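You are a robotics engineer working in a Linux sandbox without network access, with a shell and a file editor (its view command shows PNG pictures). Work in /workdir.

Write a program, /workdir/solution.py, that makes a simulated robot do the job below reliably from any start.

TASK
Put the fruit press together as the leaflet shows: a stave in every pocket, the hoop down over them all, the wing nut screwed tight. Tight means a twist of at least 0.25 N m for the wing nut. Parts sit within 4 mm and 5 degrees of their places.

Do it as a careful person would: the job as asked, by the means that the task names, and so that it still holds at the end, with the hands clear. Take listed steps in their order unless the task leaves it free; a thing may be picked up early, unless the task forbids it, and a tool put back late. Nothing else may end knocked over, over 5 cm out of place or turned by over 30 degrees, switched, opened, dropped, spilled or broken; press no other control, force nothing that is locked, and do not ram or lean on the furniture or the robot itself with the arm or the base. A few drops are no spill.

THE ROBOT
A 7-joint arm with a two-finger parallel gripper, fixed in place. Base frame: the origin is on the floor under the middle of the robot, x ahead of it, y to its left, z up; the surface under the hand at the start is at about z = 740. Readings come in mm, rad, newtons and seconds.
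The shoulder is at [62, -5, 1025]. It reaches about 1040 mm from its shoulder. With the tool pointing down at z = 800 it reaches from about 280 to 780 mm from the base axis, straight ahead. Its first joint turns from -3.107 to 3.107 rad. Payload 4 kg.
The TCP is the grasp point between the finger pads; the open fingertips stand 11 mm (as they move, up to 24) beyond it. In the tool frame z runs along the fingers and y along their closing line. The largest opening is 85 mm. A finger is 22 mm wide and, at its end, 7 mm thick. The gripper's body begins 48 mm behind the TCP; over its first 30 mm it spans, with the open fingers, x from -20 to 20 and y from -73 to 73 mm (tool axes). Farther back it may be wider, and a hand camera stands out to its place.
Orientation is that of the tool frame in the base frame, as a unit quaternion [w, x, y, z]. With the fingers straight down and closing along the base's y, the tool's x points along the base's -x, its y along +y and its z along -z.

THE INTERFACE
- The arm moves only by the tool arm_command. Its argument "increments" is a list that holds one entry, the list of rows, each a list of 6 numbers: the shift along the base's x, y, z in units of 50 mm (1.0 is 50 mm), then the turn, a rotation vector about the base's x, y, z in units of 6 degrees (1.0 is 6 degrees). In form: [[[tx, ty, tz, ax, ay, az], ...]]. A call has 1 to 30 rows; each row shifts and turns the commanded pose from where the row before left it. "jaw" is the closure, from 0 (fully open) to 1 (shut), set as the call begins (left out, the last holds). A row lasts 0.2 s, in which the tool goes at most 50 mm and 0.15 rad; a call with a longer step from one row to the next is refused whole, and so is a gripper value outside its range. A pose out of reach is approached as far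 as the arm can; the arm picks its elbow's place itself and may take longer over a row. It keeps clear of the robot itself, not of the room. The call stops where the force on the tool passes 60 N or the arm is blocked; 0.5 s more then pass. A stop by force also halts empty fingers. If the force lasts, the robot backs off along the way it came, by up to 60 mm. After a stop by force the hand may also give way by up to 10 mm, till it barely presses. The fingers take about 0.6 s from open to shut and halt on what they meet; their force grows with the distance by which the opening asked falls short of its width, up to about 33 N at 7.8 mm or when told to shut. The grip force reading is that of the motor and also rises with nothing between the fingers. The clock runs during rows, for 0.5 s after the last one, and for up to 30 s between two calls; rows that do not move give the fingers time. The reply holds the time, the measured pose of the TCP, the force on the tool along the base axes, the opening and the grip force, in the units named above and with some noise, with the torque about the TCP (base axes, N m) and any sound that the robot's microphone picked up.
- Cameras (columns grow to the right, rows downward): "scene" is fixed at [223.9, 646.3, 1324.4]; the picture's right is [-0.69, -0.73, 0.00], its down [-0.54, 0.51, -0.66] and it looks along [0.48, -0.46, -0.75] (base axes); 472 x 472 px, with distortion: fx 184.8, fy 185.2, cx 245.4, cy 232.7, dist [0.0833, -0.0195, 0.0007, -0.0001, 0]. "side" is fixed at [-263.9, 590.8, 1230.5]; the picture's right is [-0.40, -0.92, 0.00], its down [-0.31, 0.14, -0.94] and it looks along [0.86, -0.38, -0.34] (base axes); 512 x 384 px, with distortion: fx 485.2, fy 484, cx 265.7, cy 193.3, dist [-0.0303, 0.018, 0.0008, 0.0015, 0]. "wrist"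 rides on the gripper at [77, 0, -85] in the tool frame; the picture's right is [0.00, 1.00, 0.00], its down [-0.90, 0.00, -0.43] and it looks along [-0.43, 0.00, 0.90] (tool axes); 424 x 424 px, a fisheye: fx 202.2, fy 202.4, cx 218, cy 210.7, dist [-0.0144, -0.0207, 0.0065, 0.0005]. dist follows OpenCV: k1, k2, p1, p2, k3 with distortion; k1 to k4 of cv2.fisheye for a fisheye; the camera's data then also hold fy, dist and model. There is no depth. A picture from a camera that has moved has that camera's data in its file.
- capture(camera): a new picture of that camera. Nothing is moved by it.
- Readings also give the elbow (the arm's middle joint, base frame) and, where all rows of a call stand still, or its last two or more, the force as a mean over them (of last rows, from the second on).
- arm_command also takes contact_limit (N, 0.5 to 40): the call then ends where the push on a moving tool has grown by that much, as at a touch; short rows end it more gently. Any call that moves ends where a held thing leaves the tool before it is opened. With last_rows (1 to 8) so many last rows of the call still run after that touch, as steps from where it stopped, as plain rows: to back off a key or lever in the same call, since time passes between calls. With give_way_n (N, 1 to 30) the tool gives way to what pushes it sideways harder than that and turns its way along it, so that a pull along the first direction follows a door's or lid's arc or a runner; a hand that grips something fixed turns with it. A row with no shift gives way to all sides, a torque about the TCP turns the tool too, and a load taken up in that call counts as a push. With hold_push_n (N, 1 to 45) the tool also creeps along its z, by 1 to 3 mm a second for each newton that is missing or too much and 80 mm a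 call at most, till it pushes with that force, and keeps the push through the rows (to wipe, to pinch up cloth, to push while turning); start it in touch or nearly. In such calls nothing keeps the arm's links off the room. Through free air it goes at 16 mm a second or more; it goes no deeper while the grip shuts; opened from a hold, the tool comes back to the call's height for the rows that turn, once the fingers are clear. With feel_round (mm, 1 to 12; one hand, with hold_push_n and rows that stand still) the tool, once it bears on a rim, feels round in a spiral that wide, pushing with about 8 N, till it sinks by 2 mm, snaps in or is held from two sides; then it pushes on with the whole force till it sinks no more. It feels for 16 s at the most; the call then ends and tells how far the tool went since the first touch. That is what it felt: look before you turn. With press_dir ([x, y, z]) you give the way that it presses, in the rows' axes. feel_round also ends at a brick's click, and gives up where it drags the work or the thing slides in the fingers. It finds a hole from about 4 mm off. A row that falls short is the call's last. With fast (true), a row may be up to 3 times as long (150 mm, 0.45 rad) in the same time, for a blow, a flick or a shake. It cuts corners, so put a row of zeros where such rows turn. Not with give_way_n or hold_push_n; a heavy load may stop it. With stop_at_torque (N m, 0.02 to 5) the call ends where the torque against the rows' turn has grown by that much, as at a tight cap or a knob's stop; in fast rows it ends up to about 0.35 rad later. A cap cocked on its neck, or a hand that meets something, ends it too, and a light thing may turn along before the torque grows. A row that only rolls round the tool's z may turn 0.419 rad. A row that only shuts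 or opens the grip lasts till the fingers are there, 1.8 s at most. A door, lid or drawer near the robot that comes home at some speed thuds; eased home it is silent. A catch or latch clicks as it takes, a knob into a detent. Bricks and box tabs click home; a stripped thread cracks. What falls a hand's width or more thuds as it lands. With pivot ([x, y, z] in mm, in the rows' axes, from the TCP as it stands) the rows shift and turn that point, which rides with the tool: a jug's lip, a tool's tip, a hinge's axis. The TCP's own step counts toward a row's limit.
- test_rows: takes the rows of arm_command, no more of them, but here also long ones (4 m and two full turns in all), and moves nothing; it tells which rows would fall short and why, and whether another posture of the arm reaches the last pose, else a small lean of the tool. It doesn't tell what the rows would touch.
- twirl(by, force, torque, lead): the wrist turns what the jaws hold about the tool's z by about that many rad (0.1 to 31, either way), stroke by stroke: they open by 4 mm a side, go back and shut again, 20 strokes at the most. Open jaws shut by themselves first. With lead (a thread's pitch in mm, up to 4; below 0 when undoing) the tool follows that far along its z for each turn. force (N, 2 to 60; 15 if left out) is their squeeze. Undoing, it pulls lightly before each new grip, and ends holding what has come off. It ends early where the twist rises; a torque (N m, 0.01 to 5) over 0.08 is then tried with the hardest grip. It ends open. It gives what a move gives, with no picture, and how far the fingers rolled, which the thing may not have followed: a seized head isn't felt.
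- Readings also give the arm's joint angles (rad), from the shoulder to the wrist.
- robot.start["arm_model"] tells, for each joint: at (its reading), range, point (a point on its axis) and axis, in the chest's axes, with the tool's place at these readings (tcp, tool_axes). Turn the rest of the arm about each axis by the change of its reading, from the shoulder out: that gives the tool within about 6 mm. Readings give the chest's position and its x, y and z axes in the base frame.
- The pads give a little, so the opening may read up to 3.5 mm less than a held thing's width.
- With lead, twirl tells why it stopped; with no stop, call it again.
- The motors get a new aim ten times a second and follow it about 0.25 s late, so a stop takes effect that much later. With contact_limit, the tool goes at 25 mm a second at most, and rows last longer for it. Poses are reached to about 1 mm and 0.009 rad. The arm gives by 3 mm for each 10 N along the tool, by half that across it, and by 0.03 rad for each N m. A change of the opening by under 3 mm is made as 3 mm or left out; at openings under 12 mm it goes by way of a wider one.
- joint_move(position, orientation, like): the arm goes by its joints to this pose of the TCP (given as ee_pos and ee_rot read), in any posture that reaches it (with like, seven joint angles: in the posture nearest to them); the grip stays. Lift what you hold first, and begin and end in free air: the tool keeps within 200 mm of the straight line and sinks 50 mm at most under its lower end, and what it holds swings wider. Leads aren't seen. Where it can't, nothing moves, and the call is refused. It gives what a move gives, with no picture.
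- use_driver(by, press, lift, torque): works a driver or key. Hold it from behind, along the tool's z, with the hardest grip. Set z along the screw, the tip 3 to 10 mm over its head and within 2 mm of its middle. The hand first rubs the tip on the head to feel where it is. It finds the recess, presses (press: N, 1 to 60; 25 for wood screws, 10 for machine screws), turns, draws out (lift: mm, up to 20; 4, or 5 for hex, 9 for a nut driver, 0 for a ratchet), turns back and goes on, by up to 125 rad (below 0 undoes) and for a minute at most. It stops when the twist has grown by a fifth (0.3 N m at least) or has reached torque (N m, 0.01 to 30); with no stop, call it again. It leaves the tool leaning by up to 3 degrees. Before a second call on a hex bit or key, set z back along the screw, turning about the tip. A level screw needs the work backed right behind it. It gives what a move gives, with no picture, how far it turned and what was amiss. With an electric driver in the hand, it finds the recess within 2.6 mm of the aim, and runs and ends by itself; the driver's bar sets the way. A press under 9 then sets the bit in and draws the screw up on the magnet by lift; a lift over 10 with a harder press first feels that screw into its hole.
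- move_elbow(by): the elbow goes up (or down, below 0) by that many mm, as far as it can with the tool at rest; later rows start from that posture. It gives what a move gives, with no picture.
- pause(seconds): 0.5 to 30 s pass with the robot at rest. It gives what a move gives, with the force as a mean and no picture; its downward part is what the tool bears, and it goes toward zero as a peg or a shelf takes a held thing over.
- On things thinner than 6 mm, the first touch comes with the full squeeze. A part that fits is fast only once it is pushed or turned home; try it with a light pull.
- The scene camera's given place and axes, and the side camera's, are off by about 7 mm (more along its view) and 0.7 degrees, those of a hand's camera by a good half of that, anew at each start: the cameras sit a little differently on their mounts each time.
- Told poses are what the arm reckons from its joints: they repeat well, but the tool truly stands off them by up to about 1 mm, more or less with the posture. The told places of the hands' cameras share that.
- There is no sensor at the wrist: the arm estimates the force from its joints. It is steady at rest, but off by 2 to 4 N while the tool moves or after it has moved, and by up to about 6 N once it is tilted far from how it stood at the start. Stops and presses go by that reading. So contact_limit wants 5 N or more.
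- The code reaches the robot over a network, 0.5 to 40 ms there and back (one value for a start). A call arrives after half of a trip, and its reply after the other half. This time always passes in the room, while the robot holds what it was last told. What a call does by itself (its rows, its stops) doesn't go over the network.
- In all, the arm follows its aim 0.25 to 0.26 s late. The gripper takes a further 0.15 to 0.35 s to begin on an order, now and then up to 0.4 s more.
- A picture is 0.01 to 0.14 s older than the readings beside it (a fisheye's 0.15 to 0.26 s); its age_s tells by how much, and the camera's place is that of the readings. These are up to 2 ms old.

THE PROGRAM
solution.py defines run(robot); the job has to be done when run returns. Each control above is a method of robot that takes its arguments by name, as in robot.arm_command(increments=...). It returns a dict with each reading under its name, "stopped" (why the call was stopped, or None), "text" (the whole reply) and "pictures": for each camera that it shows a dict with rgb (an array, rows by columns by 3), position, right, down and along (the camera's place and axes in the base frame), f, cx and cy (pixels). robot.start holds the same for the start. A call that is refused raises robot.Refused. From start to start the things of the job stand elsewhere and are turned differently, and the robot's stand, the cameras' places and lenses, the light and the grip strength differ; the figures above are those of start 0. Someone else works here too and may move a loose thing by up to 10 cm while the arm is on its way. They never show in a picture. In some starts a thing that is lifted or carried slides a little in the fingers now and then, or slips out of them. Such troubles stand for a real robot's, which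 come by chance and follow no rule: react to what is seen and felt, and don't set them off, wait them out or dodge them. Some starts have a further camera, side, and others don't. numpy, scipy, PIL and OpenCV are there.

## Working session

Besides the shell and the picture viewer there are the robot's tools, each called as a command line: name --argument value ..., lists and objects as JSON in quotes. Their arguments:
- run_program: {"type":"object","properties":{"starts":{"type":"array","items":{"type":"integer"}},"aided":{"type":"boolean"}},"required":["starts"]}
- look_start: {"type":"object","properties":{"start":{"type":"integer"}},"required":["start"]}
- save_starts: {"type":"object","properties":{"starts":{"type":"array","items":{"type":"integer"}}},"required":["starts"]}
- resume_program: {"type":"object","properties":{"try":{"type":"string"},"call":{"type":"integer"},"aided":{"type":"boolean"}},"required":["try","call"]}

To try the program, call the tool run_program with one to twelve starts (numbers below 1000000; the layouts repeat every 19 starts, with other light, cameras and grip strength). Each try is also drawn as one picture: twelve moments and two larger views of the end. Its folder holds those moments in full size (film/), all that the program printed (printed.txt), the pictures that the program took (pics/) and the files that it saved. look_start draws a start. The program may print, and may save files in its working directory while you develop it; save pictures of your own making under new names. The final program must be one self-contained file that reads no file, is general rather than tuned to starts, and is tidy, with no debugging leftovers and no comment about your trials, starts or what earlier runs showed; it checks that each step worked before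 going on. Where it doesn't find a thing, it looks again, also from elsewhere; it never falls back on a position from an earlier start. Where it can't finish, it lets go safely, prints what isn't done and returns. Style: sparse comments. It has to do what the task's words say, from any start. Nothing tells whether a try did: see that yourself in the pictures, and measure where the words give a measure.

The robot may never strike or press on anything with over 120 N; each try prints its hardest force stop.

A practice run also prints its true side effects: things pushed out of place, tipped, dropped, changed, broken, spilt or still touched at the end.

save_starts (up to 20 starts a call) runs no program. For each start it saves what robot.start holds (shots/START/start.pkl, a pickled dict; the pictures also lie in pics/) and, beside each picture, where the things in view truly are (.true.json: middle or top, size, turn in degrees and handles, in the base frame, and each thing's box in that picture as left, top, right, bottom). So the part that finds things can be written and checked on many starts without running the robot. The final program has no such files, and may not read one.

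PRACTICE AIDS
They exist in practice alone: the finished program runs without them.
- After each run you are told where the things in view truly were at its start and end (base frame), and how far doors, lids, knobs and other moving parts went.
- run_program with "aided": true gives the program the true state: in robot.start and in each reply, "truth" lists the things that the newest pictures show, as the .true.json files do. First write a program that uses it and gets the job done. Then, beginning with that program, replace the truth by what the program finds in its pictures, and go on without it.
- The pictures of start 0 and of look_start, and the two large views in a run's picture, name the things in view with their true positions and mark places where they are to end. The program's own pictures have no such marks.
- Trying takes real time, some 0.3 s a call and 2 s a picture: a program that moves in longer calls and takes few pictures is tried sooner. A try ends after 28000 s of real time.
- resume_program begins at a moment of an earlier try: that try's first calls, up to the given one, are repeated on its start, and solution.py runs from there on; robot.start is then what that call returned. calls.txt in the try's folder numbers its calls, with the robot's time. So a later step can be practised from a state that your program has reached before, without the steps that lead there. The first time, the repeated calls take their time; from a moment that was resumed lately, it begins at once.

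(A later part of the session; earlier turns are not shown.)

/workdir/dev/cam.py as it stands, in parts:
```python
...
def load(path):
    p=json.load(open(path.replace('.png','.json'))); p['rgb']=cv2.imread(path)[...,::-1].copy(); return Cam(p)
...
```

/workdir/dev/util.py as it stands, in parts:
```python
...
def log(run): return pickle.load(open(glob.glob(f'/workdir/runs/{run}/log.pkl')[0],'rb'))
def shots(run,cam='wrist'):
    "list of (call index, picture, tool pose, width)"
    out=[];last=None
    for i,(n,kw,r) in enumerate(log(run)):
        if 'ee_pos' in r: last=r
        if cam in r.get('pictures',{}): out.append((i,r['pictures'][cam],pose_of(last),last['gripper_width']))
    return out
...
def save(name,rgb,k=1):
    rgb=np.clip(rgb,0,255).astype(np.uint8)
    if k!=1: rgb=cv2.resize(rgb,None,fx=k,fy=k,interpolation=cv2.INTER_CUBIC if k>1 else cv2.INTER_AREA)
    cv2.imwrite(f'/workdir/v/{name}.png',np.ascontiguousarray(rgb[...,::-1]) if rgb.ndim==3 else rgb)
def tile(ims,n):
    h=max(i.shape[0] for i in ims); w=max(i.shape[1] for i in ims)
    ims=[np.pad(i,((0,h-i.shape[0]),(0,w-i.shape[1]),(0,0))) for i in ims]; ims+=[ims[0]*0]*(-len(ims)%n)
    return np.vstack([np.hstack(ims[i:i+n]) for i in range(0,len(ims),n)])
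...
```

```bash
cd /workdir; grep 'in hand\|hoop\|spacer' runs/012_start1/notes.txt | grep -v "^\[21\]\|\[{'name" | cut -c1-170; for s in 2 3 4 6; do grep 'in hand\| seen\|seated' runs/012_start$s/notes.txt | cut -c1-170; done; cd dev; python3 - <<'E'
from util import *
for s in range(19):
    st=pickle.load(open(f'../shots/{s}/start.pkl','rb')); print(s,np.array(st['joint angles']),np.array(st['ee_pos']).round())
L=log('012_start7'); print(L[1][1])
S=shots('012_start3'); ims=[p['rgb'] for i,p,t,w in S[1:]]
S=shots('012_start1'); ims+=[S[-1][1]['rgb'],log('012_start1')[-1][2]['pictures']['scene']['rgb'][:424,:424]]
save('t',tile(ims,4))
E
```

```text
[34] strainer in hand [-0.73  1.55 -0.32] [-0.96 -0.39 -0.  ] 0.77 ('TRUE', [-0.3, -0.6, 0.2], 0) 23.9
[53] press plate in hand [0.17 0.16 0.15] [-0.45  0.15  0.  ] 0.64 ('TRUE', [-1.5, 0.7, 0.2], 0) 46.7
[73] stave 9 in hand [ 0.21 -0.65  0.  ] [-1.23  0.5  -0.  ] 0.89 ('TRUE', [-0.2, 0.7, 0.6], 0) 9.9
[92] stave 4 in hand [ 0.12 -1.17 -0.  ] [ 0.28  0.61 -0.  ] 0.83 ('TRUE', [-0.7, 0.0, 1.0], 0) 9.9
[111] stave 8 in hand [-0.3 -0.7  0. ] [0.43 0.96 0.  ] 0.87 ('TRUE', [0.3, -0.1, 0.4], 0) 9.9
[130] stave 3 in hand [-0.43  0.41  0.  ] [ 0.63  0.44 -0.  ] 0.69 ('TRUE', [-0.6, 0.6, 0.4], 0) 9.9
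[149] stave 7 in hand [0.53 1.99 0.  ] [ 1.12  0.34 -0.  ] 0.75 ('TRUE', [-0.6, 1.0, 0.6], 0) 9.9
[169] stave 2 in hand [ 1.03 -0.35 -0.  ] [-0.2  -0.81  0.  ] 0.7 ('TRUE', [0.2, 0.0, 0.4], 0) 9.9
[188] stave 6 in hand [ 1.2  -1.55  0.  ] [-1.26 -1.3  -0.  ] 0.73 ('TRUE', [0.2, 0.6, 0.3], 0) 9.9
[222] stave 1 in hand [-0.15 -0.21  0.  ] [0.62 0.7  0.  ] 0.84 ('TRUE', [-0.4, 1.1, 1.0], 1) 9.9
[241] stave 5 in hand [-0.13 -1.94  0.  ] [-0.86  0.86  0.  ] 0.69 ('TRUE', [-0.4, 0.0, 0.3], 1) 9.9
[281] stave 0 in hand [0.69 0.66 0.  ] [ 0.1  -1.02  0.  ] 0.78 ('TRUE', [-0.8, 0.7, 0.4], 0) 9.9
[292] hoop seen [ 0.82 -0.91  0.  ] 0.75 lean 50.0
[301] hoop in hand [-0.3   3.55  3.15] [ 7.45 -2.74 -0.  ] 0.45 ('TRUE', [4.4, -5.5, 0.9], 0) 17.5
[304] hoop seated [0.12 0.68 6.57] False [-0.3  1.8 -0.8]
[310] spacer seen [ 0.13 -0.88  0.  ] 0.76 lean 0.0
[25] strainer seen [-1.26  1.02  0.  ] 0.75 lean 39.0
[25] strainer seen [-1.46  0.01  0.  ] 0.78 lean 39.0
[25] strainer seen [ 0.41 -0.86  0.  ] 0.7 lean 39.0
[25] strainer seen [-0.54  1.73  0.  ] 0.72 lean 39.0
[34] strainer in hand [ 0.35 -0.1   0.47] [0.73 1.11 0.  ] 0.72 ('TRUE', [-0.3, -1.9, -0.9], 0) 25.6
[38] strainer seated [-0.1   1.13  0.12] True [-0.7  2.3  6. ]
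[44] press plate seen [0.52 1.15 0.  ] 0.71 lean 39.0
[53] press plate in hand [-0.2  -0.17  0.95] [-1.57  0.57  0.  ] 0.6 ('TRUE', [0.2, -1.5, -0.3], 0) 47.6
[57] press plate seated [-0.22  0.54  1.15] False [-0.7 -0.4  1.6]
0 [ 0.31  0.45 -0.38  1.21  0.16  1.51  2.48] [ 478.  249. 1075.]
1 [-0.06  0.51 -0.71  1.15  0.33  1.59  2.56] [ 519.  160. 1094.]
2 [ 1.64  0.15 -0.03  1.49  0.    1.5   1.48] [  26.  375. 1109.]
3 [ 0.67  0.24 -0.04  1.28  0.01  1.62  2.43] [ 374.  268. 1140.]
4 [ 0.27  0.47 -0.41  1.16  0.18  1.54  2.5 ] [ 491.  238. 1084.]
5 [ 0.79  0.04 -0.02  1.57 -0.    1.53  2.34] [ 289.  240. 1124.]
6 [ 0.89  0.05 -0.01  1.53  0.    1.56  2.24] [ 268.  264. 1132.]
7 [-0.24  0.33 -0.9   1.41  0.26  1.52  2.5 ] [ 433.  155. 1102.]
8 [1.02 0.07 0.   1.5  0.   1.58 2.12] [ 238.  291. 1139.]
9 [-0.03  0.2   0.39  1.53 -0.08  1.43 -2.72] [ 433. -128. 1083.]
10 [ 1.68  0.17 -0.04  1.59  0.01  1.38  1.43] [   7.  376. 1071.]
11 [ 1.17  0.09 -0.01  1.43  0.    1.63  1.97] [ 194.  323. 1153.]
12 [ 0.63  0.24 -0.05  1.3   0.01  1.61  2.46] [ 382.  256. 1136.]
13 [ 0.58  0.19 -0.17  1.52  0.03  1.43  2.39] [ 351.  258. 1084.]
14 [ 0.19  0.25 -0.41  1.4   0.1   1.52  2.54] [ 415.  196. 1108.]
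15 [-0.74  0.19  0.05  1.41 -0.01  1.54 -2.35] [ 341. -274. 1120.]
16 [ 1.52  0.14 -0.02  1.59  0.    1.41  1.61] [  72.  369. 1081.]
17 [ 1.44  0.12 -0.01  1.47  0.    1.55  1.7 ] [ 105.  361. 1127.]
18 [ 0.82  0.24  0.01  1.37 -0.    1.53  2.33] [ 345.  304. 1110.]
{'position': [430.6407174749445, 277.87864339695255, 1117.9006927156906], 'orientation': [-0.08175793090881334, 0.9164669047840011, 0.30512475207339745, 0.24556656702672353], 'like': [2.1048769040029804, 0.194460186242489, 1.6901502378678037, 1.7622232416065795, -0.3618254409050662, 0.9041114065580924, 0.3322307015668158]}
```

View /workdir/v/t.png

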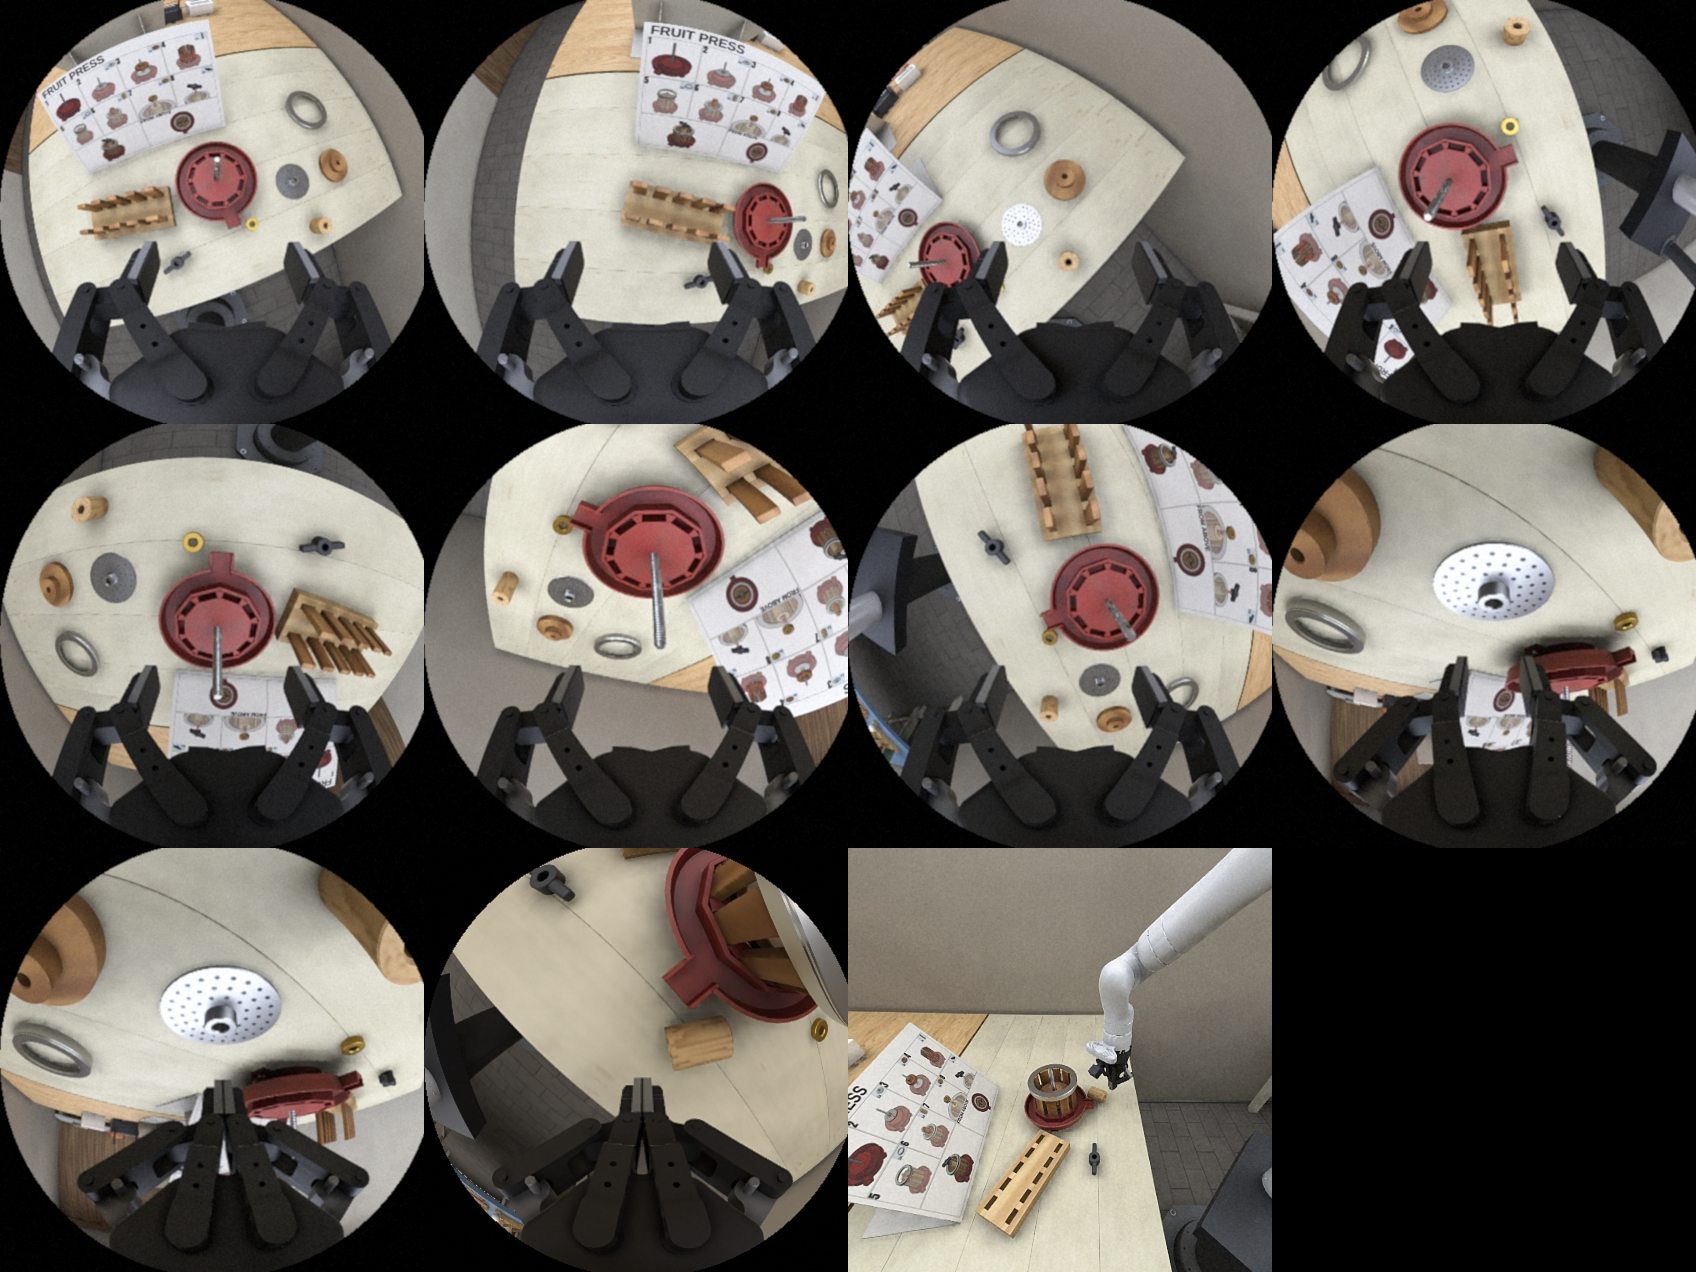

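```bash
cd /workdir && ls && wc -l src/*.py dev/*.py && cat build.sh n.sh && cat src/a_basics.py src/b_solids.py
```

```text
__pycache__
bak
build.sh
dev
n.sh
pics
runs
shots
solution.py
src
start0
v
   105 src/a_basics.py
   153 src/b_solids.py
   137 src/c_arm.py
   117 src/d_view.py
    95 src/e_base.py
    98 src/g_cell.py
   245 src/h_job.py
    46 dev/cal1.py
    16 dev/cal2.py
    49 dev/cam.py
    25 dev/collect.py
    40 dev/common.py
    47 dev/dims.py
    34 dev/e1.py
    39 dev/e2.py
    16 dev/e3.py
    33 dev/e4.py
    27 dev/e5.py
    43 dev/e6.py
    26 dev/exp_head.py
    45 dev/fit0.py
    18 dev/fitlib.py
    26 dev/lay.py
    32 dev/record.py
   950 dev/sol.py
    52 dev/util.py
  2514 total
#!/bin/bash
# usage: build.sh [extra dev files]
cd /workdir; cat src/[a-z]_*.py "$@" > solution.py; cat src/[a-z]_*.py > dev/sol.py; python3 -m py_compile solution.py
#!/bin/bash
d=$(ls -d /workdir/runs/${1:-*}* | tail -1); grep -v 'stopped in row [0-9]*: the force on the tool changed' $d/notes.txt | cut -c1-${2:-200}
"""Assembles the fruit press: strainer, press plate, staves, hoop, spacer, washer, wing nut."""
import functools
import itertools
from dataclasses import dataclass

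import cv2
import numpy as np
from numpy import cos, pi, radians, sin
from numpy.linalg import norm
from scipy.ndimage import gaussian_filter1d, map_coordinates, spline_filter
from scipy.optimize import least_squares
from scipy.spatial.transform import Rotation

# Lengths in mm, angles in rad, all in the base frame unless named otherwise.
UP = np.array([0., 0., 1.])
TABLE = 740.
PLATFORM = TABLE + 52
ROD_TOP = TABLE + 186
POCKET_R, POCKET_HALF = 57.9, (5.75, 14.25)
STAVE = np.array([27., 10., 105.])


class Trouble(Exception):
    """A step did not work out."""


def turn(vector):
    return Rotation.from_rotvec(vector).as_matrix()


def turn_vector(matrix):
    return Rotation.from_matrix(matrix).as_rotvec()


def rot_z(angle):
    return np.array([[cos(angle), -sin(angle), 0], [sin(angle), cos(angle), 0], [0, 0, 1.]])


def rot_y(angle):
    return np.array([[cos(angle), 0, sin(angle)], [0, 1., 0], [-sin(angle), 0, cos(angle)]])


def unit(vector):
    return vector / (norm(vector, axis=-1, keepdims=True) + 1e-12)


def level(angle):
    return np.stack([cos(angle), sin(angle), 0 * np.asarray(angle, float)], -1)


def bearing(vector):
    return np.arctan2(vector[1], vector[0])


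def wrap(angle, period=2 * pi):
    return (angle + period / 2) % period - period / 2


def at_height(point, z):
    return np.array([point[0], point[1], z], float)


@dataclass
class Pose:
    p: np.ndarray
    R: np.ndarray

    def __call__(self, points):
        return np.asarray(points, float) @ self.R.T + self.p

    def __mul__(self, other):
        return Pose(self(other.p), self.R @ other.R)

    def inverse(self):
        return Pose(-self.R.T @ self.p, self.R.T)

    def shifted(self, by):
        return Pose(self.p + by, self.R)

    def turned(self, vector, about):
        R = turn(vector)
        return Pose(about + R @ (self.p - about), R @ self.R)

    def nudged(self, step):
        """Moved in its own axes; the turn is scaled so that 1 is 1 mm at 100 mm."""
        return self * Pose(np.asarray(step[:3], float), turn(np.asarray(step[3:6]) / 100))

    @property
    def yaw(self):
        return bearing(self.R[:, 0])

    @property
    def tilt(self):
        return np.arccos(np.clip(self.R[2, 2], -1, 1))


def upright(point, yaw=0.):
    return Pose(np.array(point, float), rot_z(yaw))


def hand_axes(heading, lean=0.):
    """Fingers down, camera looking along the heading; a positive lean lowers the camera."""
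    return rot_z(heading) @ rot_y(pi - lean)


def slab_distance(over):
    return norm(np.maximum(over, 0), axis=-1) + np.minimum(over.max(-1), 0)


def spread(low, high, gap):
    return np.linspace(low, high, int(np.ceil((high - low) / gap)) + 1)


def circle(radius, z, gap=4.):
    """Points and tangents."""
    out = level(np.linspace(0, 2 * pi, int(12 + 2 * pi * radius / gap), endpoint=False))
    return radius * out + z * UP, np.cross(UP, out)


@dataclass
class Tube:
    radius: float
    bottom: float
    top: float
    bore: float = 0.

    def distance(self, points):
        r, z = np.hypot(points[..., 0], points[..., 1]), points[..., 2]
        radial = np.maximum(r - self.radius, self.bore - r) if self.bore else r - self.radius
        return slab_distance(np.stack([radial, np.maximum(self.bottom - z, z - self.top)], -1))

    def blocks(self, points, eye, grow):
        ray = eye - points + 1e-9
        ends = ([self.bottom - grow, self.top + grow] - points[:, 2:]) / ray[:, 2:]
        first, last = np.clip(np.sort(ends, 1), 0, 1).T
        nearest = np.clip(-(points * ray)[:, :2].sum(1) / (ray[:, :2] ** 2).sum(1), first, last)
        r = norm(points[:, :2] + np.array([nearest, first, last])[..., None] * ray[:, :2], axis=-1)
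        return (first < last) & (r[0] < self.radius + grow) & (r.max(0) > self.bore - grow)

    def edges(self, eye):
        lines = [circle(self.radius, z) for z in (self.bottom, self.top)]
        if self.bore:
            lines.append(circle(self.bore, self.top if eye[2] > (self.bottom + self.top) / 2 else self.bottom))
        away = np.hypot(eye[0], eye[1])
        if away > 1.5 * self.radius:
            heights = np.arange(self.bottom + 3, self.top - 2.5, 3)[:, None] * UP
            for side in (-1, 1):
                out = level(bearing(eye) + side * np.arccos(self.radius / away))
                lines.append((self.radius * out + heights, UP + 0 * heights))
        return lines

    def skin(self, gap):
        return np.concatenate([circle(self.radius, z, gap)[0] for z in spread(self.bottom, self.top, gap)]
                              + [circle(r, z, gap)[0] for r in spread(self.bore, self.radius, gap)[:-1]
                                 for z in (self.bottom, self.top)])


@dataclass
class Box:
    centre: tuple
    size: tuple
    yaw: float = 0.

    def distance(self, points):
        return slab_distance(abs((points - self.centre) @ rot_z(self.yaw)) - np.array(self.size) / 2)

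    def blocks(self, points, eye, grow):
        R, half = rot_z(self.yaw), np.array(self.size) / 2 + grow
        ends = (np.array([-half, half])[:, None] - (points - self.centre) @ R) / ((eye - points) @ R + 1e-9)
        return np.maximum(ends.min(0).max(1), 0) < np.minimum(ends.max(0).min(1), 1)

    def edges(self, eye):
        lines, R = [], rot_z(self.yaw)
        for axis, a, b in itertools.product(range(3), (-.5, .5), (-.5, .5)):
            count = int(np.clip(self.size[axis] / 2.5, 3, 24))
            local = np.roll(np.c_[(np.arange(count) + 1) / (count + 1) - .5, [[a, b]] * count], axis, 1)
            lines.append((local * self.size @ R.T + self.centre, np.tile(R[:, axis], (count, 1))))
        return lines

    def skin(self, gap):
        local = np.array(list(itertools.product(*(spread(-side / 2, side / 2, gap) for side in self.size))))
        return local[(abs(local) > np.array(self.size) / 2 - .01).any(1)] @ rot_z(self.yaw).T + self.centre


@dataclass
class Body:
    """Solids in their own frame, at a pose."""
    solids: list
    pose: Pose

    def at(self, pose):
        return type(self)(self.solids, pose)

    def distance(self, points):
        local = self.pose.inverse()(points)
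        return np.min([solid.distance(local) for solid in self.solids], 0)

    def hides(self, points, eye, grow=-.15):
        back = self.pose.inverse()
        return np.any([solid.blocks(back(points), back(eye), grow) for solid in self.solids], 0)

    def edges(self, eye):
        """Points and tangents, in the body's frame, of the edges that show from an eye."""
        lines = [line for solid in self.solids for line in solid.edges(self.pose.inverse()(eye))]
        points, tangents = (np.concatenate(column) for column in zip(*lines))
        shown = ~self.hides(self.pose(points), eye)
        return points[shown], tangents[shown]

    def skin(self, gap=6.):
        return self.pose(np.concatenate([solid.skin(gap) for solid in self.solids]))

    def bounds(self):
        points = self.skin(30)
        return points.min(0) - 45, points.max(0) + 45


def fingertip(width):
    """How far the fingertips stand beyond the TCP."""
    return np.sqrt(57.1 ** 2 - (width / 2 - 5.3) ** 2) - 32.5


def gripper_solids(width):
    """Palm, links and fingers in the tool frame."""
    gap, tip, knee = width / 2, fingertip(width), 64 + 9 * width / 85
    solids = [Box((0, 0, -66), (40, 76, 38))]
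    for side in (-1, 1):
        solids += [Box((0, side * (gap + 3.5), tip - 19), (22, 7, 38)),
                   Box((0, side * (gap + 10), tip - 24), (17, 7, 34)),
                   Box((0, side * (gap + 16), tip - 45), (30, 32, 18)),
                   Box((0, side * (gap + 12 + knee) / 2, tip - 76), (30, knee - gap - 12, 44))]
    return solids


WRIST = [Tube(39, -215, -82), Tube(48, -340, -215), Box((-44, 0, -99), (24, 28, 46)),
         Box((83, 0, -96), (34, 28, 36)), Box((55, 0, -110), (36, 12, 24)), Box((58, 0, -146), (48, 98, 32))]
SHAPES = {
    "strainer": [Tube(50, 0, 3, 12), Tube(12, 3, 16, 7)],
    "press plate": [Tube(50, 0, 15, 24), Tube(24, 15, 34, 7)],
    "stave": [Box((0, 0, 52.5), (10, 27, 105))],
    "hoop": [Tube(70, 0, 17, 52)],
    "spacer": [Tube(21, 0, 56, 7.5)],
    "washer": [Tube(15.8, 0, 10, 7.5)],
    "wing nut": [Tube(15, 0, 26, 6.3), *(Box((x, 0, 17.5), (26.5, 11, 15)) for x in (-28, 28))],
    "holder": [Box((0, 0, 15), (100, 230, 30))],
    "leaflet": [Box((-153, 0, -10), (316, 440, 30))],
    "base": [Tube(95.5, -29, -6, 91), Tube(92, -29, -22), Tube(80, -52, -29), Tube(68, -22, 0),
             Box((107, 0, -18.5), (28, 31, 19)), Tube(6, 0, ROD_TOP - PLATFORM)],
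}


@functools.lru_cache
def hand_skin(width):
    """Points on the hand in the tool frame, and the room that each of them wants."""
    points = np.concatenate([solid.skin(6) for solid in gripper_solids(width)] + [solid.skin(12) for solid in WRIST])
    return points, np.interp(-points[:, 2], (0, 40, 90, 300), (0, 1, 4, 12))
```

```bash
cd /workdir && cat src/c_arm.py src/d_view.py
```

```text
class Arm:
    """Motion, with a simple shoulder-elbow-wrist model for choosing postures."""

    def __init__(self, robot):
        self.robot = robot
        model = robot.start["arm_model"]
        joints = np.array(model["point"])
        self.limits = np.array(model["range"])
        self.shoulder = np.array(robot.start["chest position"]) + [*joints[0][:2], joints[1][2]]
        self.upper = norm(joints[3] - joints[1])
        self.fore = norm(joints[5] - joints[3])
        self.hand = norm(model["tcp"] - joints[5])
        self.note(robot.start)
        self.aim = self.pose

    def note(self, reply):
        w, x, y, z = reply["ee_rot"]
        self.reply = reply
        self.pose = Pose(np.array(reply["ee_pos"], float), Rotation.from_quat([x, y, z, w]).as_matrix())
        self.joints = np.array(reply["joint angles"])
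        self.width = reply["gripper_width"]
        self.force = np.array(reply["ft_force"], float)
        self.stopped = reply["stopped"]

    def forward(self, q):
        R = rot_z(q[0]) @ rot_y(q[1])
        elbow = self.shoulder + self.upper * R[:, 2]
        R = R @ rot_z(-q[2]) @ rot_y(q[3])
        wrist = elbow + self.fore * R[:, 2]
        R = R @ rot_z(-q[4]) @ rot_y(q[5]) @ rot_z(pi - q[6])
        return Pose(wrist + self.hand * R[:, 2], R)

    def stretch(self, pose):
        """How far the wrist is from the end of its reach."""
        return self.upper + self.fore - norm(pose.p - self.hand * pose.R[:, 2] - self.shoulder)

    def posture(self, pose, swivel, flip):
        line = pose.p - self.hand * pose.R[:, 2] - self.shoulder
        span = norm(line)
        along = (self.upper ** 2 - self.fore ** 2 + span ** 2) / (2 * span)
        if abs(along) >= self.upper:
            return None
        line = line / span
        out = turn(swivel * line) @ unit(UP - line[2] * line)
        upper = along * line + np.sqrt(self.upper ** 2 - along ** 2) * out
        q = [bearing(upper), np.arccos(upper[2] / self.upper)]
        R = rot_z(q[0]) @ rot_y(q[1])
        fore = R.T @ unit(span * line - upper)
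        q += [-bearing(fore), np.arccos(fore[2])]
        W = (R @ rot_z(-q[2]) @ rot_y(q[3])).T @ pose.R
        q += [-bearing(flip * W[:, 2]), flip * np.arccos(np.clip(W[2, 2], -1, 1)),
              wrap(pi - np.arctan2(flip * W[2, 1], -flip * W[2, 0]))]
        return np.array(q)

    def like(self, pose):
        """The posture at a pose that is nearest to the present one."""
        qs = [self.posture(pose, swivel, np.sign(self.joints[5]) or 1) for swivel in np.linspace(-.9, .9, 13)]
        return min((q for q in qs if q is not None), key=lambda q: norm((q - self.joints)[[0, 2]]), default=None)

    def best_posture(self, poses):
        """(cost, joints at the first pose) for a posture that can pass through all the poses."""
        best = (np.inf, None)
        for swivel, flip in itertools.product((0, .3, -.3, .6, -.6), (1, -1)):
            floor = 1.5 * abs(swivel) + (flip < 0)
            if floor >= best[0]:
                continue
            qs = [self.posture(pose, swivel, flip) for pose in poses]
            if any(q is None for q in qs):
                continue
            qs = np.array(qs)
            room = np.minimum(qs - self.limits[:, 0], self.limits[:, 1] - qs).min(0)
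            bend = abs(qs[:, 5]).min()
            if room.min() < .07 or bend < .2 or abs(np.diff(qs, axis=0)).max(initial=0) > 1.5:
                continue
            tight = np.maximum(0, np.array([.3, .3, .3, .4, .6, .2, .6]) - room).sum()
            cost = floor + 4 * tight + 3 * max(0, .5 - bend) + .2 * abs(qs[:, 4]).max()
            if cost < best[0]:
                best = (cost, qs[0])
        return best

    def within_reach(self, pose, about=None, spare=12.):
        """The pose, tipped toward the robot about a point by as little as the reach asks."""
        about = pose.p if about is None else about
        axis = unit(np.cross(about - self.shoulder, UP))
        for angle in np.arange(0, 1.3, .01):
            tipped = pose.turned(angle * axis, about)
            if self.stretch(tipped) >= spare:
                return tipped
        return pose

    def command(self, rows, **options):
        """Runs rows of (shift, turn vector); False if the arm stopped early."""
        for first in range(0, len(rows), 30):
            part = np.array(rows[first:first + 30], float)
            scaled = part / np.repeat([50, radians(6)], 3)
            self.note(self.robot.arm_command(increments=[scaled.tolist()], **options))
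            passed = [self.aim]
            for row in np.repeat(part / 8, 8, axis=0):
                passed.append(Pose(passed[-1].p + row[:3], turn(row[3:]) @ passed[-1].R))
            self.aim = min(passed, key=self.lag) if self.stopped else passed[-1]
            astray = self.lag(self.aim) > 9
            if astray:
                self.aim = self.pose
            if self.stopped or astray:
                return False
        return True

    def lag(self, pose):
        return norm(pose.p - self.pose.p) + 60 * norm(turn_vector(pose.R @ self.pose.R.T))

    def follow(self, poses, step=30., spin=.1, rest=2, **options):
        rows, last = [], self.aim
        for pose in poses:
            shift, twist = pose.p - last.p, turn_vector(pose.R @ last.R.T)
            count = int(max(1, np.ceil(norm(shift) / step), np.ceil(norm(twist) / spin)))
            rows += [np.r_[shift, twist] / count] * count
            last = pose
        return self.command(rows + [np.zeros(6)] * rest, **options)

    def go(self, pose, **options):
        return self.follow([pose], **options)

    def jaws(self, width):
        self.command([np.zeros(6)] * 2, jaw=float(np.clip(1 - width / 85, 0, 1)))

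    def swing(self, pose, joints):
        x, y, z, w = Rotation.from_matrix(pose.R).as_quat().tolist()
        try:
            self.note(self.robot.joint_move(position=pose.p.tolist(), orientation=[w, x, y, z],
                                            like=joints.tolist()))
        except self.robot.Refused:
            return False
        arrived = not self.stopped and norm(self.pose.p - pose.p) < 6
        self.aim = pose if arrived else self.pose
        return arrived


class View:
    """A picture and its camera; one from the hand also knows the tool's pose and the opening."""

    def __init__(self, picture, tool=None, width=85., mount=None):
        u, _, vt = np.linalg.svd(np.array([picture["right"], picture["down"], picture["along"]], float).T)
        self.pose = tool * mount if mount else Pose(np.array(picture["position"], float), u @ vt)
        self.tool = tool
        self.gripper = [Body(gripper_solids(width), tool)] if tool else []
        self.rgb = np.asarray(picture["rgb"], np.float32)
        self.splines = [spline_filter(plane, output=np.float32) for plane in np.moveaxis(self.rgb, -1, 0)]
        self.focal = np.array([picture["f"], picture.get("fy", picture["f"])])
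        self.centre = np.array([picture["cx"], picture["cy"]])
        self.dist = np.array(picture.get("dist", np.zeros(5)), float)
        self.fisheye = picture.get("model") == "fisheye"

    def project(self, points):
        x, y, z = np.moveaxis((points - self.pose.p) @ self.pose.R, -1, 0)
        if self.fisheye:
            r = np.hypot(x, y) + 1e-9
            t = np.arctan2(r, z)
            gain = t * np.polyval([*self.dist[3::-1], 1], np.minimum(t, 1.3) ** 2) / r
            return np.stack([x * gain, y * gain], -1) * self.focal + self.centre
        k1, k2, p1, p2, k3 = self.dist
        x, y = x / np.maximum(z, 1), y / np.maximum(z, 1)
        r2 = np.minimum(x * x + y * y, 3.5)
        gain = np.polyval([k3, k2, k1, 1], r2)
        return np.stack([x * gain + 2 * p1 * x * y + p2 * (r2 + 2 * x * x),
                         y * gain + 2 * p2 * x * y + p1 * (r2 + 2 * y * y)], -1) * self.focal + self.centre

    def inside(self, pixels):
        rows, columns = self.rgb.shape[:2]
        ok = (pixels > 2).all(-1) & (pixels < [columns - 3, rows - 3]).all(-1)
        return ok & (norm(pixels - self.centre, axis=-1) < columns / 2 - 10) if self.fisheye else ok

    def shows(self, points, blockers=()):
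        """Which of the points are in the picture and not behind anything known."""
        shown = self.inside(self.project(points))
        for body in [*self.gripper, *blockers]:
            shown &= ~body.hides(points, self.pose.p, 1.5)
        return shown

    def sample(self, points):
        """Colours at a 2-D array of points, and which of them the picture holds."""
        pixels = self.project(points).astype(np.float32)
        return cv2.remap(self.rgb, pixels[..., 0], pixels[..., 1], cv2.INTER_LINEAR), self.inside(pixels)

    def find_edges(self, points, tangents, reach, rising=False):
        """The picture's edges within reach of the given ones: pixels, normals, strengths.

        With `rising`, only those count that get redder to the right of the tangent, seen from above."""
        pixels = self.project(points)
        along = unit(self.project(points + .5 * tangents) - pixels)
        normals = np.c_[-along[:, 1], along[:, 0]]
        steps = np.arange(-reach - 1.5, reach + 1.51, .25)
        spots = (pixels[:, None, None] + steps[:, None, None] * normals[:, None, None]
                 + np.array([-.7, 0, .7])[:, None] * along[:, None, None])
        colours = np.stack([map_coordinates(plane, spots[..., ::-1].T, prefilter=False).T.mean(2)
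                            for plane in self.splines], -1)
        slopes = 4 * gaussian_filter1d(colours, 2, axis=1, order=1)[:, 5:-5]
        slope = np.maximum(slopes[..., 0], 0) if rising else norm(slopes, axis=-1)
        steps = steps[5:-5]
        crest = (slope[:, 1:-1] > slope[:, :-2]) & (slope[:, 1:-1] >= slope[:, 2:])
        worth = crest * np.sqrt(slope[:, 1:-1]) * np.exp(-.7 * (steps[1:-1] / reach) ** 2)
        rows, best = np.arange(len(points)), worth.argmax(1) + 1
        before, top, after = (slope[rows, best + k] for k in (-1, 0, 1))
        offset = steps[best] + .125 * np.clip((before - after) / (before - 2 * top + after - 1e-9), -1, 1)
        return pixels + offset[:, None] * normals, normals, top * crest.any(1)


class Match:
    """A body's edges paired with those of one picture."""

    def __init__(self, view, body, reach, blockers=()):
        points, tangents = body.edges(view.pose.p)
        shown = view.shows(body.pose(points), blockers)
        self.view, self.points, self.share = view, points[shown], shown.sum() / max(len(shown), 1)
        self.pixels, self.normals, strength = view.find_edges(
            body.pose(self.points), tangents[shown] @ body.pose.R.T, reach, isinstance(body, Pockets))
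        self.weights = np.clip((strength - 2) / 8, 0, 1)

    def misses(self, pose):
        return ((self.view.project(pose(self.points)) - self.pixels) * self.normals).sum(1)


def fit(body, views, freedom, reaches=(4, 3, 2, 1.5), blockers=()):
    """Draws a body onto the pictures' edges; `freedom` is how far it may be off along and about its axes.

    Returns the moved body and the share of its edges that the pictures bear out."""
    start, free = body.pose, np.flatnonzero(freedom)
    basis, x = np.diag(np.array(freedom, float))[free], np.zeros(len(free))
    for reach in reaches:
        matches = [Match(view, body, reach, blockers) for view in views]
        if sum(len(match.points) for match in matches) < 12:
            return body, 0.

        def residuals(x):
            pose = start.nudged(x @ basis)
            misses = np.concatenate([match.weights * match.misses(pose) for match in matches])
            return np.r_[np.sign(misses) * np.sqrt(np.log1p((3.5 * misses / reach) ** 2)), x]

        x = least_squares(residuals, x, max_nfev=15).x
        body = body.at(start.nudged(x @ basis))
    borne = [match.weights * np.exp(-match.misses(body.pose) ** 2) for match in matches]
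    return body, np.concatenate(borne).mean()


def ground_grid(centre, half, cell, z):
    """Points of a square on a level plane; rows run along y and columns along x."""
    steps = np.arange(-round(half / cell), round(half / cell) + 1) * float(cell)
    x, y = np.meshgrid(steps + centre[0], steps + centre[1])
    return np.stack([x, y, np.full_like(x, z)], -1)


def peak(score):
    return np.unravel_index(np.argmax(score), score.shape)
```

```bash
cd /workdir && cat src/e_base.py src/g_cell.py
```

```text
class Pockets(Body):
    """The base as the camera measures it: by the rims of its pockets. Its x points along the spout."""

    def edges(self, eye):
        deep, wide = POCKET_HALF
        rim = [(POCKET_R + side * deep, along, 0, side) for side in (-1, 1) for along in np.linspace(-10, 10, 7)]
        rim += [(POCKET_R + along, side * wide, -side, 0) for side in (-1, 1) for along in (-1.7, 0, 1.7)]
        points, tangents = (np.c_[half, np.zeros(len(rim))] for half in np.hsplit(np.array(rim), 2))
        turns = [rot_z((k + .5) * pi / 5).T for k in range(10)]
        points, tangents = (np.concatenate([column @ R for R in turns]) for column in (points, tangents))
        shown = ~self.hides(self.pose(points), eye)
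        return points[shown], tangents[shown]


def redness(rgb):
    r, g, b = np.moveaxis(rgb + 8, -1, 0)
    return (r > 1.45 * g) & (b > .8 * g)


def spot_base(views):
    """Rough place of the red tray, and how well it showed."""
    points = ground_grid((550, 0), 800, 4, PLATFORM - 8)
    r = norm(ground_grid((0, 0), 140, 4, 0), axis=-1)
    disc, around = r < 92, (r > 112) & (r < 140)
    kernel = disc / disc.sum() - .5 * around / around.sum()
    score = 0
    for view in views:
        rgb, seen = view.sample(points)
        score = score + cv2.filter2D((redness(rgb) & seen).astype(np.float32), -1, kernel)
    return points[peak(score)], score.max() / len(views)


def spot_pockets(view, near):
    """Pose of the ring of pockets in one picture (x between two of them), and the match."""
    points = ground_grid(near, 115, 1, PLATFORM)
    red = np.log(view.sample(points)[0][..., 0] + 10)
    detail = np.clip(red - cv2.GaussianBlur(red, (0, 0), 6), -.6, .3)
    local = ground_grid((0, 0), 72, 1, 0)
    r, angle = norm(local, axis=-1), np.arctan2(local[..., 1], local[..., 0])
    best = (-1, None)
    for yaw in np.arange(0, pi / 5, pi / 90):
        off = wrap(angle - yaw - pi / 10, pi / 5)
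        pocket = (abs(r * cos(off) - POCKET_R) < POCKET_HALF[0]) & (abs(r * sin(off)) < POCKET_HALF[1])
        pattern = cv2.GaussianBlur(pocket.astype(np.float32), (0, 0), 1.5)
        score = cv2.matchTemplate(detail, cv2.GaussianBlur(pattern, (0, 0), 6) - pattern, cv2.TM_CCOEFF_NORMED)
        if score.max() > best[0]:
            best = (score.max(), upright(points[72:, 72:][peak(score)], yaw))
    return best[1], best[0]


def calibrate(views, mount, near):
    """Finds the base, and where the hand camera truly sits, from pictures taken from several sides."""
    spotted = [(view, *spot_pockets(view, near)) for view in views]
    spotted = [(view, pose) for view, pose, score in spotted if score > .45]
    if len(spotted) < 4:
        raise Trouble("the pockets do not show")
    first = spotted[0][1]
    matches = []
    for view, pose in spotted:
        guess = Pockets(SHAPES["base"], upright(pose.p, first.yaw + wrap(pose.yaw - first.yaw, pi / 5)))
        matches.append(Match(view, fit(guess, [view], (9, 9, 9, 0, 0, 9), (2.5, 2, 1.5))[0], 1.5))

    def residuals(x):
        base = first.nudged([x[0], x[1], 0, 0, 0, x[2]])
        for view in views:
            view.pose = (view.tool * mount.nudged(x[3:9])).shifted(x[9] * UP)
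        misses = [match.weights * (match.misses(base) + x[10]) for match in matches]
        return np.concatenate(misses + [x[3:10] / [20, 20, 20, 4, 4, 4, 2]])

    x = least_squares(residuals, least_squares(residuals, np.zeros(11)).x, loss="cauchy", f_scale=.3).x
    base, mount = first.nudged([x[0], x[1], -x[9], 0, 0, x[2]]), mount.nudged(x[3:9])
    for view in views:
        view.pose = view.tool * mount
    spouts = [base.nudged([0, 0, 0, 0, 0, 100 * k * pi / 5]) for k in range(10)]
    lip = ground_grid((111, 0), 8, 2, -16)
    spout = max(spouts, key=lambda pose: sum(redness(view.sample(pose(lip))[0]).sum() for view in views))
    return Pockets(SHAPES["base"], spout), mount


def spot_leaflet(views, base):
    """The leaflet stands behind the base, sloping; it is found by three dark drawings on it."""
    sheet = ground_grid((0, 0), 560, 8, 0)[:, 32:71]
    pattern = sum(np.exp(-norm(sheet[44:97] - [x, y, 0], axis=-1) ** 2 / 900)
                  for x, y in ((-233, -153), (-52, -102), (-53, 100))).astype(np.float32)
    best = (-1, None)
    for away, yaw in itertools.product(range(150, 270, 10), radians(np.arange(-12, 13, 3))):
        plane = base.pose * Pose(np.array([-away, 0, TABLE - PLATFORM]), rot_z(yaw) @ rot_y(pi / 3))
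        samples = [view.sample(plane(sheet)) for view in views]
        dark = sum(seen * (rgb[..., 1] < 110) * (rgb[..., 0] > 1.1 * rgb[..., 1] + 5) for rgb, seen in samples)
        score = cv2.matchTemplate(dark.astype(np.float32), pattern, cv2.TM_CCOEFF)[:, 0]
        if score.max() > best[0]:
            best = (score.max(), plane.nudged([0, sheet[26 + score.argmax(), 0, 1], 0, 0, 0, 0]))
    return Body(SHAPES["leaflet"], best[1])


class Cell:
    """The arm among the things on the table: what stands where, and how to get past it."""

    def __init__(self, robot):
        self.robot, self.arm = robot, Arm(robot)
        self.mount = self.arm.pose.inverse() * View(robot.start["pictures"]["wrist"]).pose
        self.things, self.table = {}, TABLE
        self.load = None

    def look(self):
        picture = self.robot.capture(camera="wrist")["pictures"]["wrist"]
        return View(picture, self.arm.pose, self.arm.width, self.mount)

    def others(self, *skip):
        return [body for name, body in self.things.items() if name not in skip]

    def clearance(self, tools, width, load=None, skip=()):
        """The least room, up to 40 mm, that the hand and its load have at some tool poses."""
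        local, wanted = hand_skin(round(width))
        if load:
            skin = load.skin()
            local, wanted = np.r_[local, skin], np.r_[wanted, np.zeros(len(skin))]
        least = 40.
        for tool in tools:
            points = tool(local)
            low, high = points.min(0), points.max(0)
            least = min(least, (points[:, 2] - wanted).min() - self.table + 8)
            for body in self.others(*skip):
                if (low < body.bounds[1]).all() and (high > body.bounds[0]).all():
                    near = ((points > body.bounds[0]) & (points < body.bounds[1])).all(1)
                    least = (body.distance(points[near]) - wanted[near]).min(initial=least)
        return least

    def choose(self, options, width, skip=(), room=1.):
        """(cost, poses) for the best of (penalty, tool poses) by posture and clearance."""
        ranked = []
        for penalty, poses in options:
            cost, joints = self.arm.best_posture(poses)
            spare = min(self.arm.stretch(pose) for pose in poses)
            if joints is not None and spare > 4:
                ranked.append((penalty + cost + .08 * abs(joints - self.arm.joints).max() + 6 / spare, poses))
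        best = (np.inf, None)
        for cost, poses in sorted(ranked, key=lambda entry: entry[0]):
            if cost >= best[0]:
                break
            clear = self.clearance(between(poses), width, skip=skip)
            if clear >= room and cost + .2 * max(0, 9 - clear) < best[0]:
                best = (cost + .2 * max(0, 9 - clear), poses)
        return best

    def raised(self, pose, height):
        return self.arm.within_reach(pose.shifted(max(0, height - pose.p[2]) * UP), spare=4 + 8 * (height > pose.p[2]))

    def move(self, poses, **options):
        """A move through free air; any stop is trouble."""
        if not self.arm.follow(poses, **options):
            raise Trouble(f"the arm stopped: {self.arm.stopped or 'it fell short'}")

    def travel(self, poses):
        """Over everything to the first pose, in a posture from which the others can be reached."""
        arm, goal = self.arm, poses[0]
        for height in range(800, 1320, 40):
            start, entry = self.raised(arm.aim, height), self.raised(goal, height)
            end = arm.best_posture([entry, *poses])[1]
            begin = arm.like(start)
            if end is None or begin is None:
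                continue
            steps = np.linspace(0, 1, 4 + int(14 * abs(end - begin).max()))[:, None]
            path = [arm.forward(q) for q in begin + steps * (end - begin)]
            if self.clearance(path, arm.width, self.load) < 18:
                continue
            if start.p[2] > arm.aim.p[2] + 1:
                self.move([start], rest=0)
            if arm.swing(entry, end):
                return self.move([goal])
            if arm.stopped:
                raise Trouble(f"the arm stopped: {arm.stopped}")
        raise Trouble("no free way")


def between(poses, gap=12.):
    """The poses, with others in even steps between them."""
    steps = poses[:1]
    for a, b in zip(poses, poses[1:]):
        twist = turn_vector(b.R @ a.R.T)
        for share in np.linspace(0, 1, 2 + int((norm(b.p - a.p) + 150 * norm(twist)) / gap))[1:]:
            steps.append(Pose(a.p + share * (b.p - a.p), turn(share * twist) @ a.R))
    return steps


def pinch(point, heading, lean, width, inset=2.):
    """Tool pose whose fingertips, at an opening, reach down to a point with their lowest corner."""
    R = hand_axes(heading, lean)
    corner = R @ [11 * np.clip(lean / .25, -1, 1), 0, fingertip(width)]
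    lowest = fingertip(width) * cos(lean) + 11 * abs(sin(lean))
    return Pose(point - at_height(corner, -lowest) - inset * np.clip(lean / .25, -1, 1) * level(heading), R)
```

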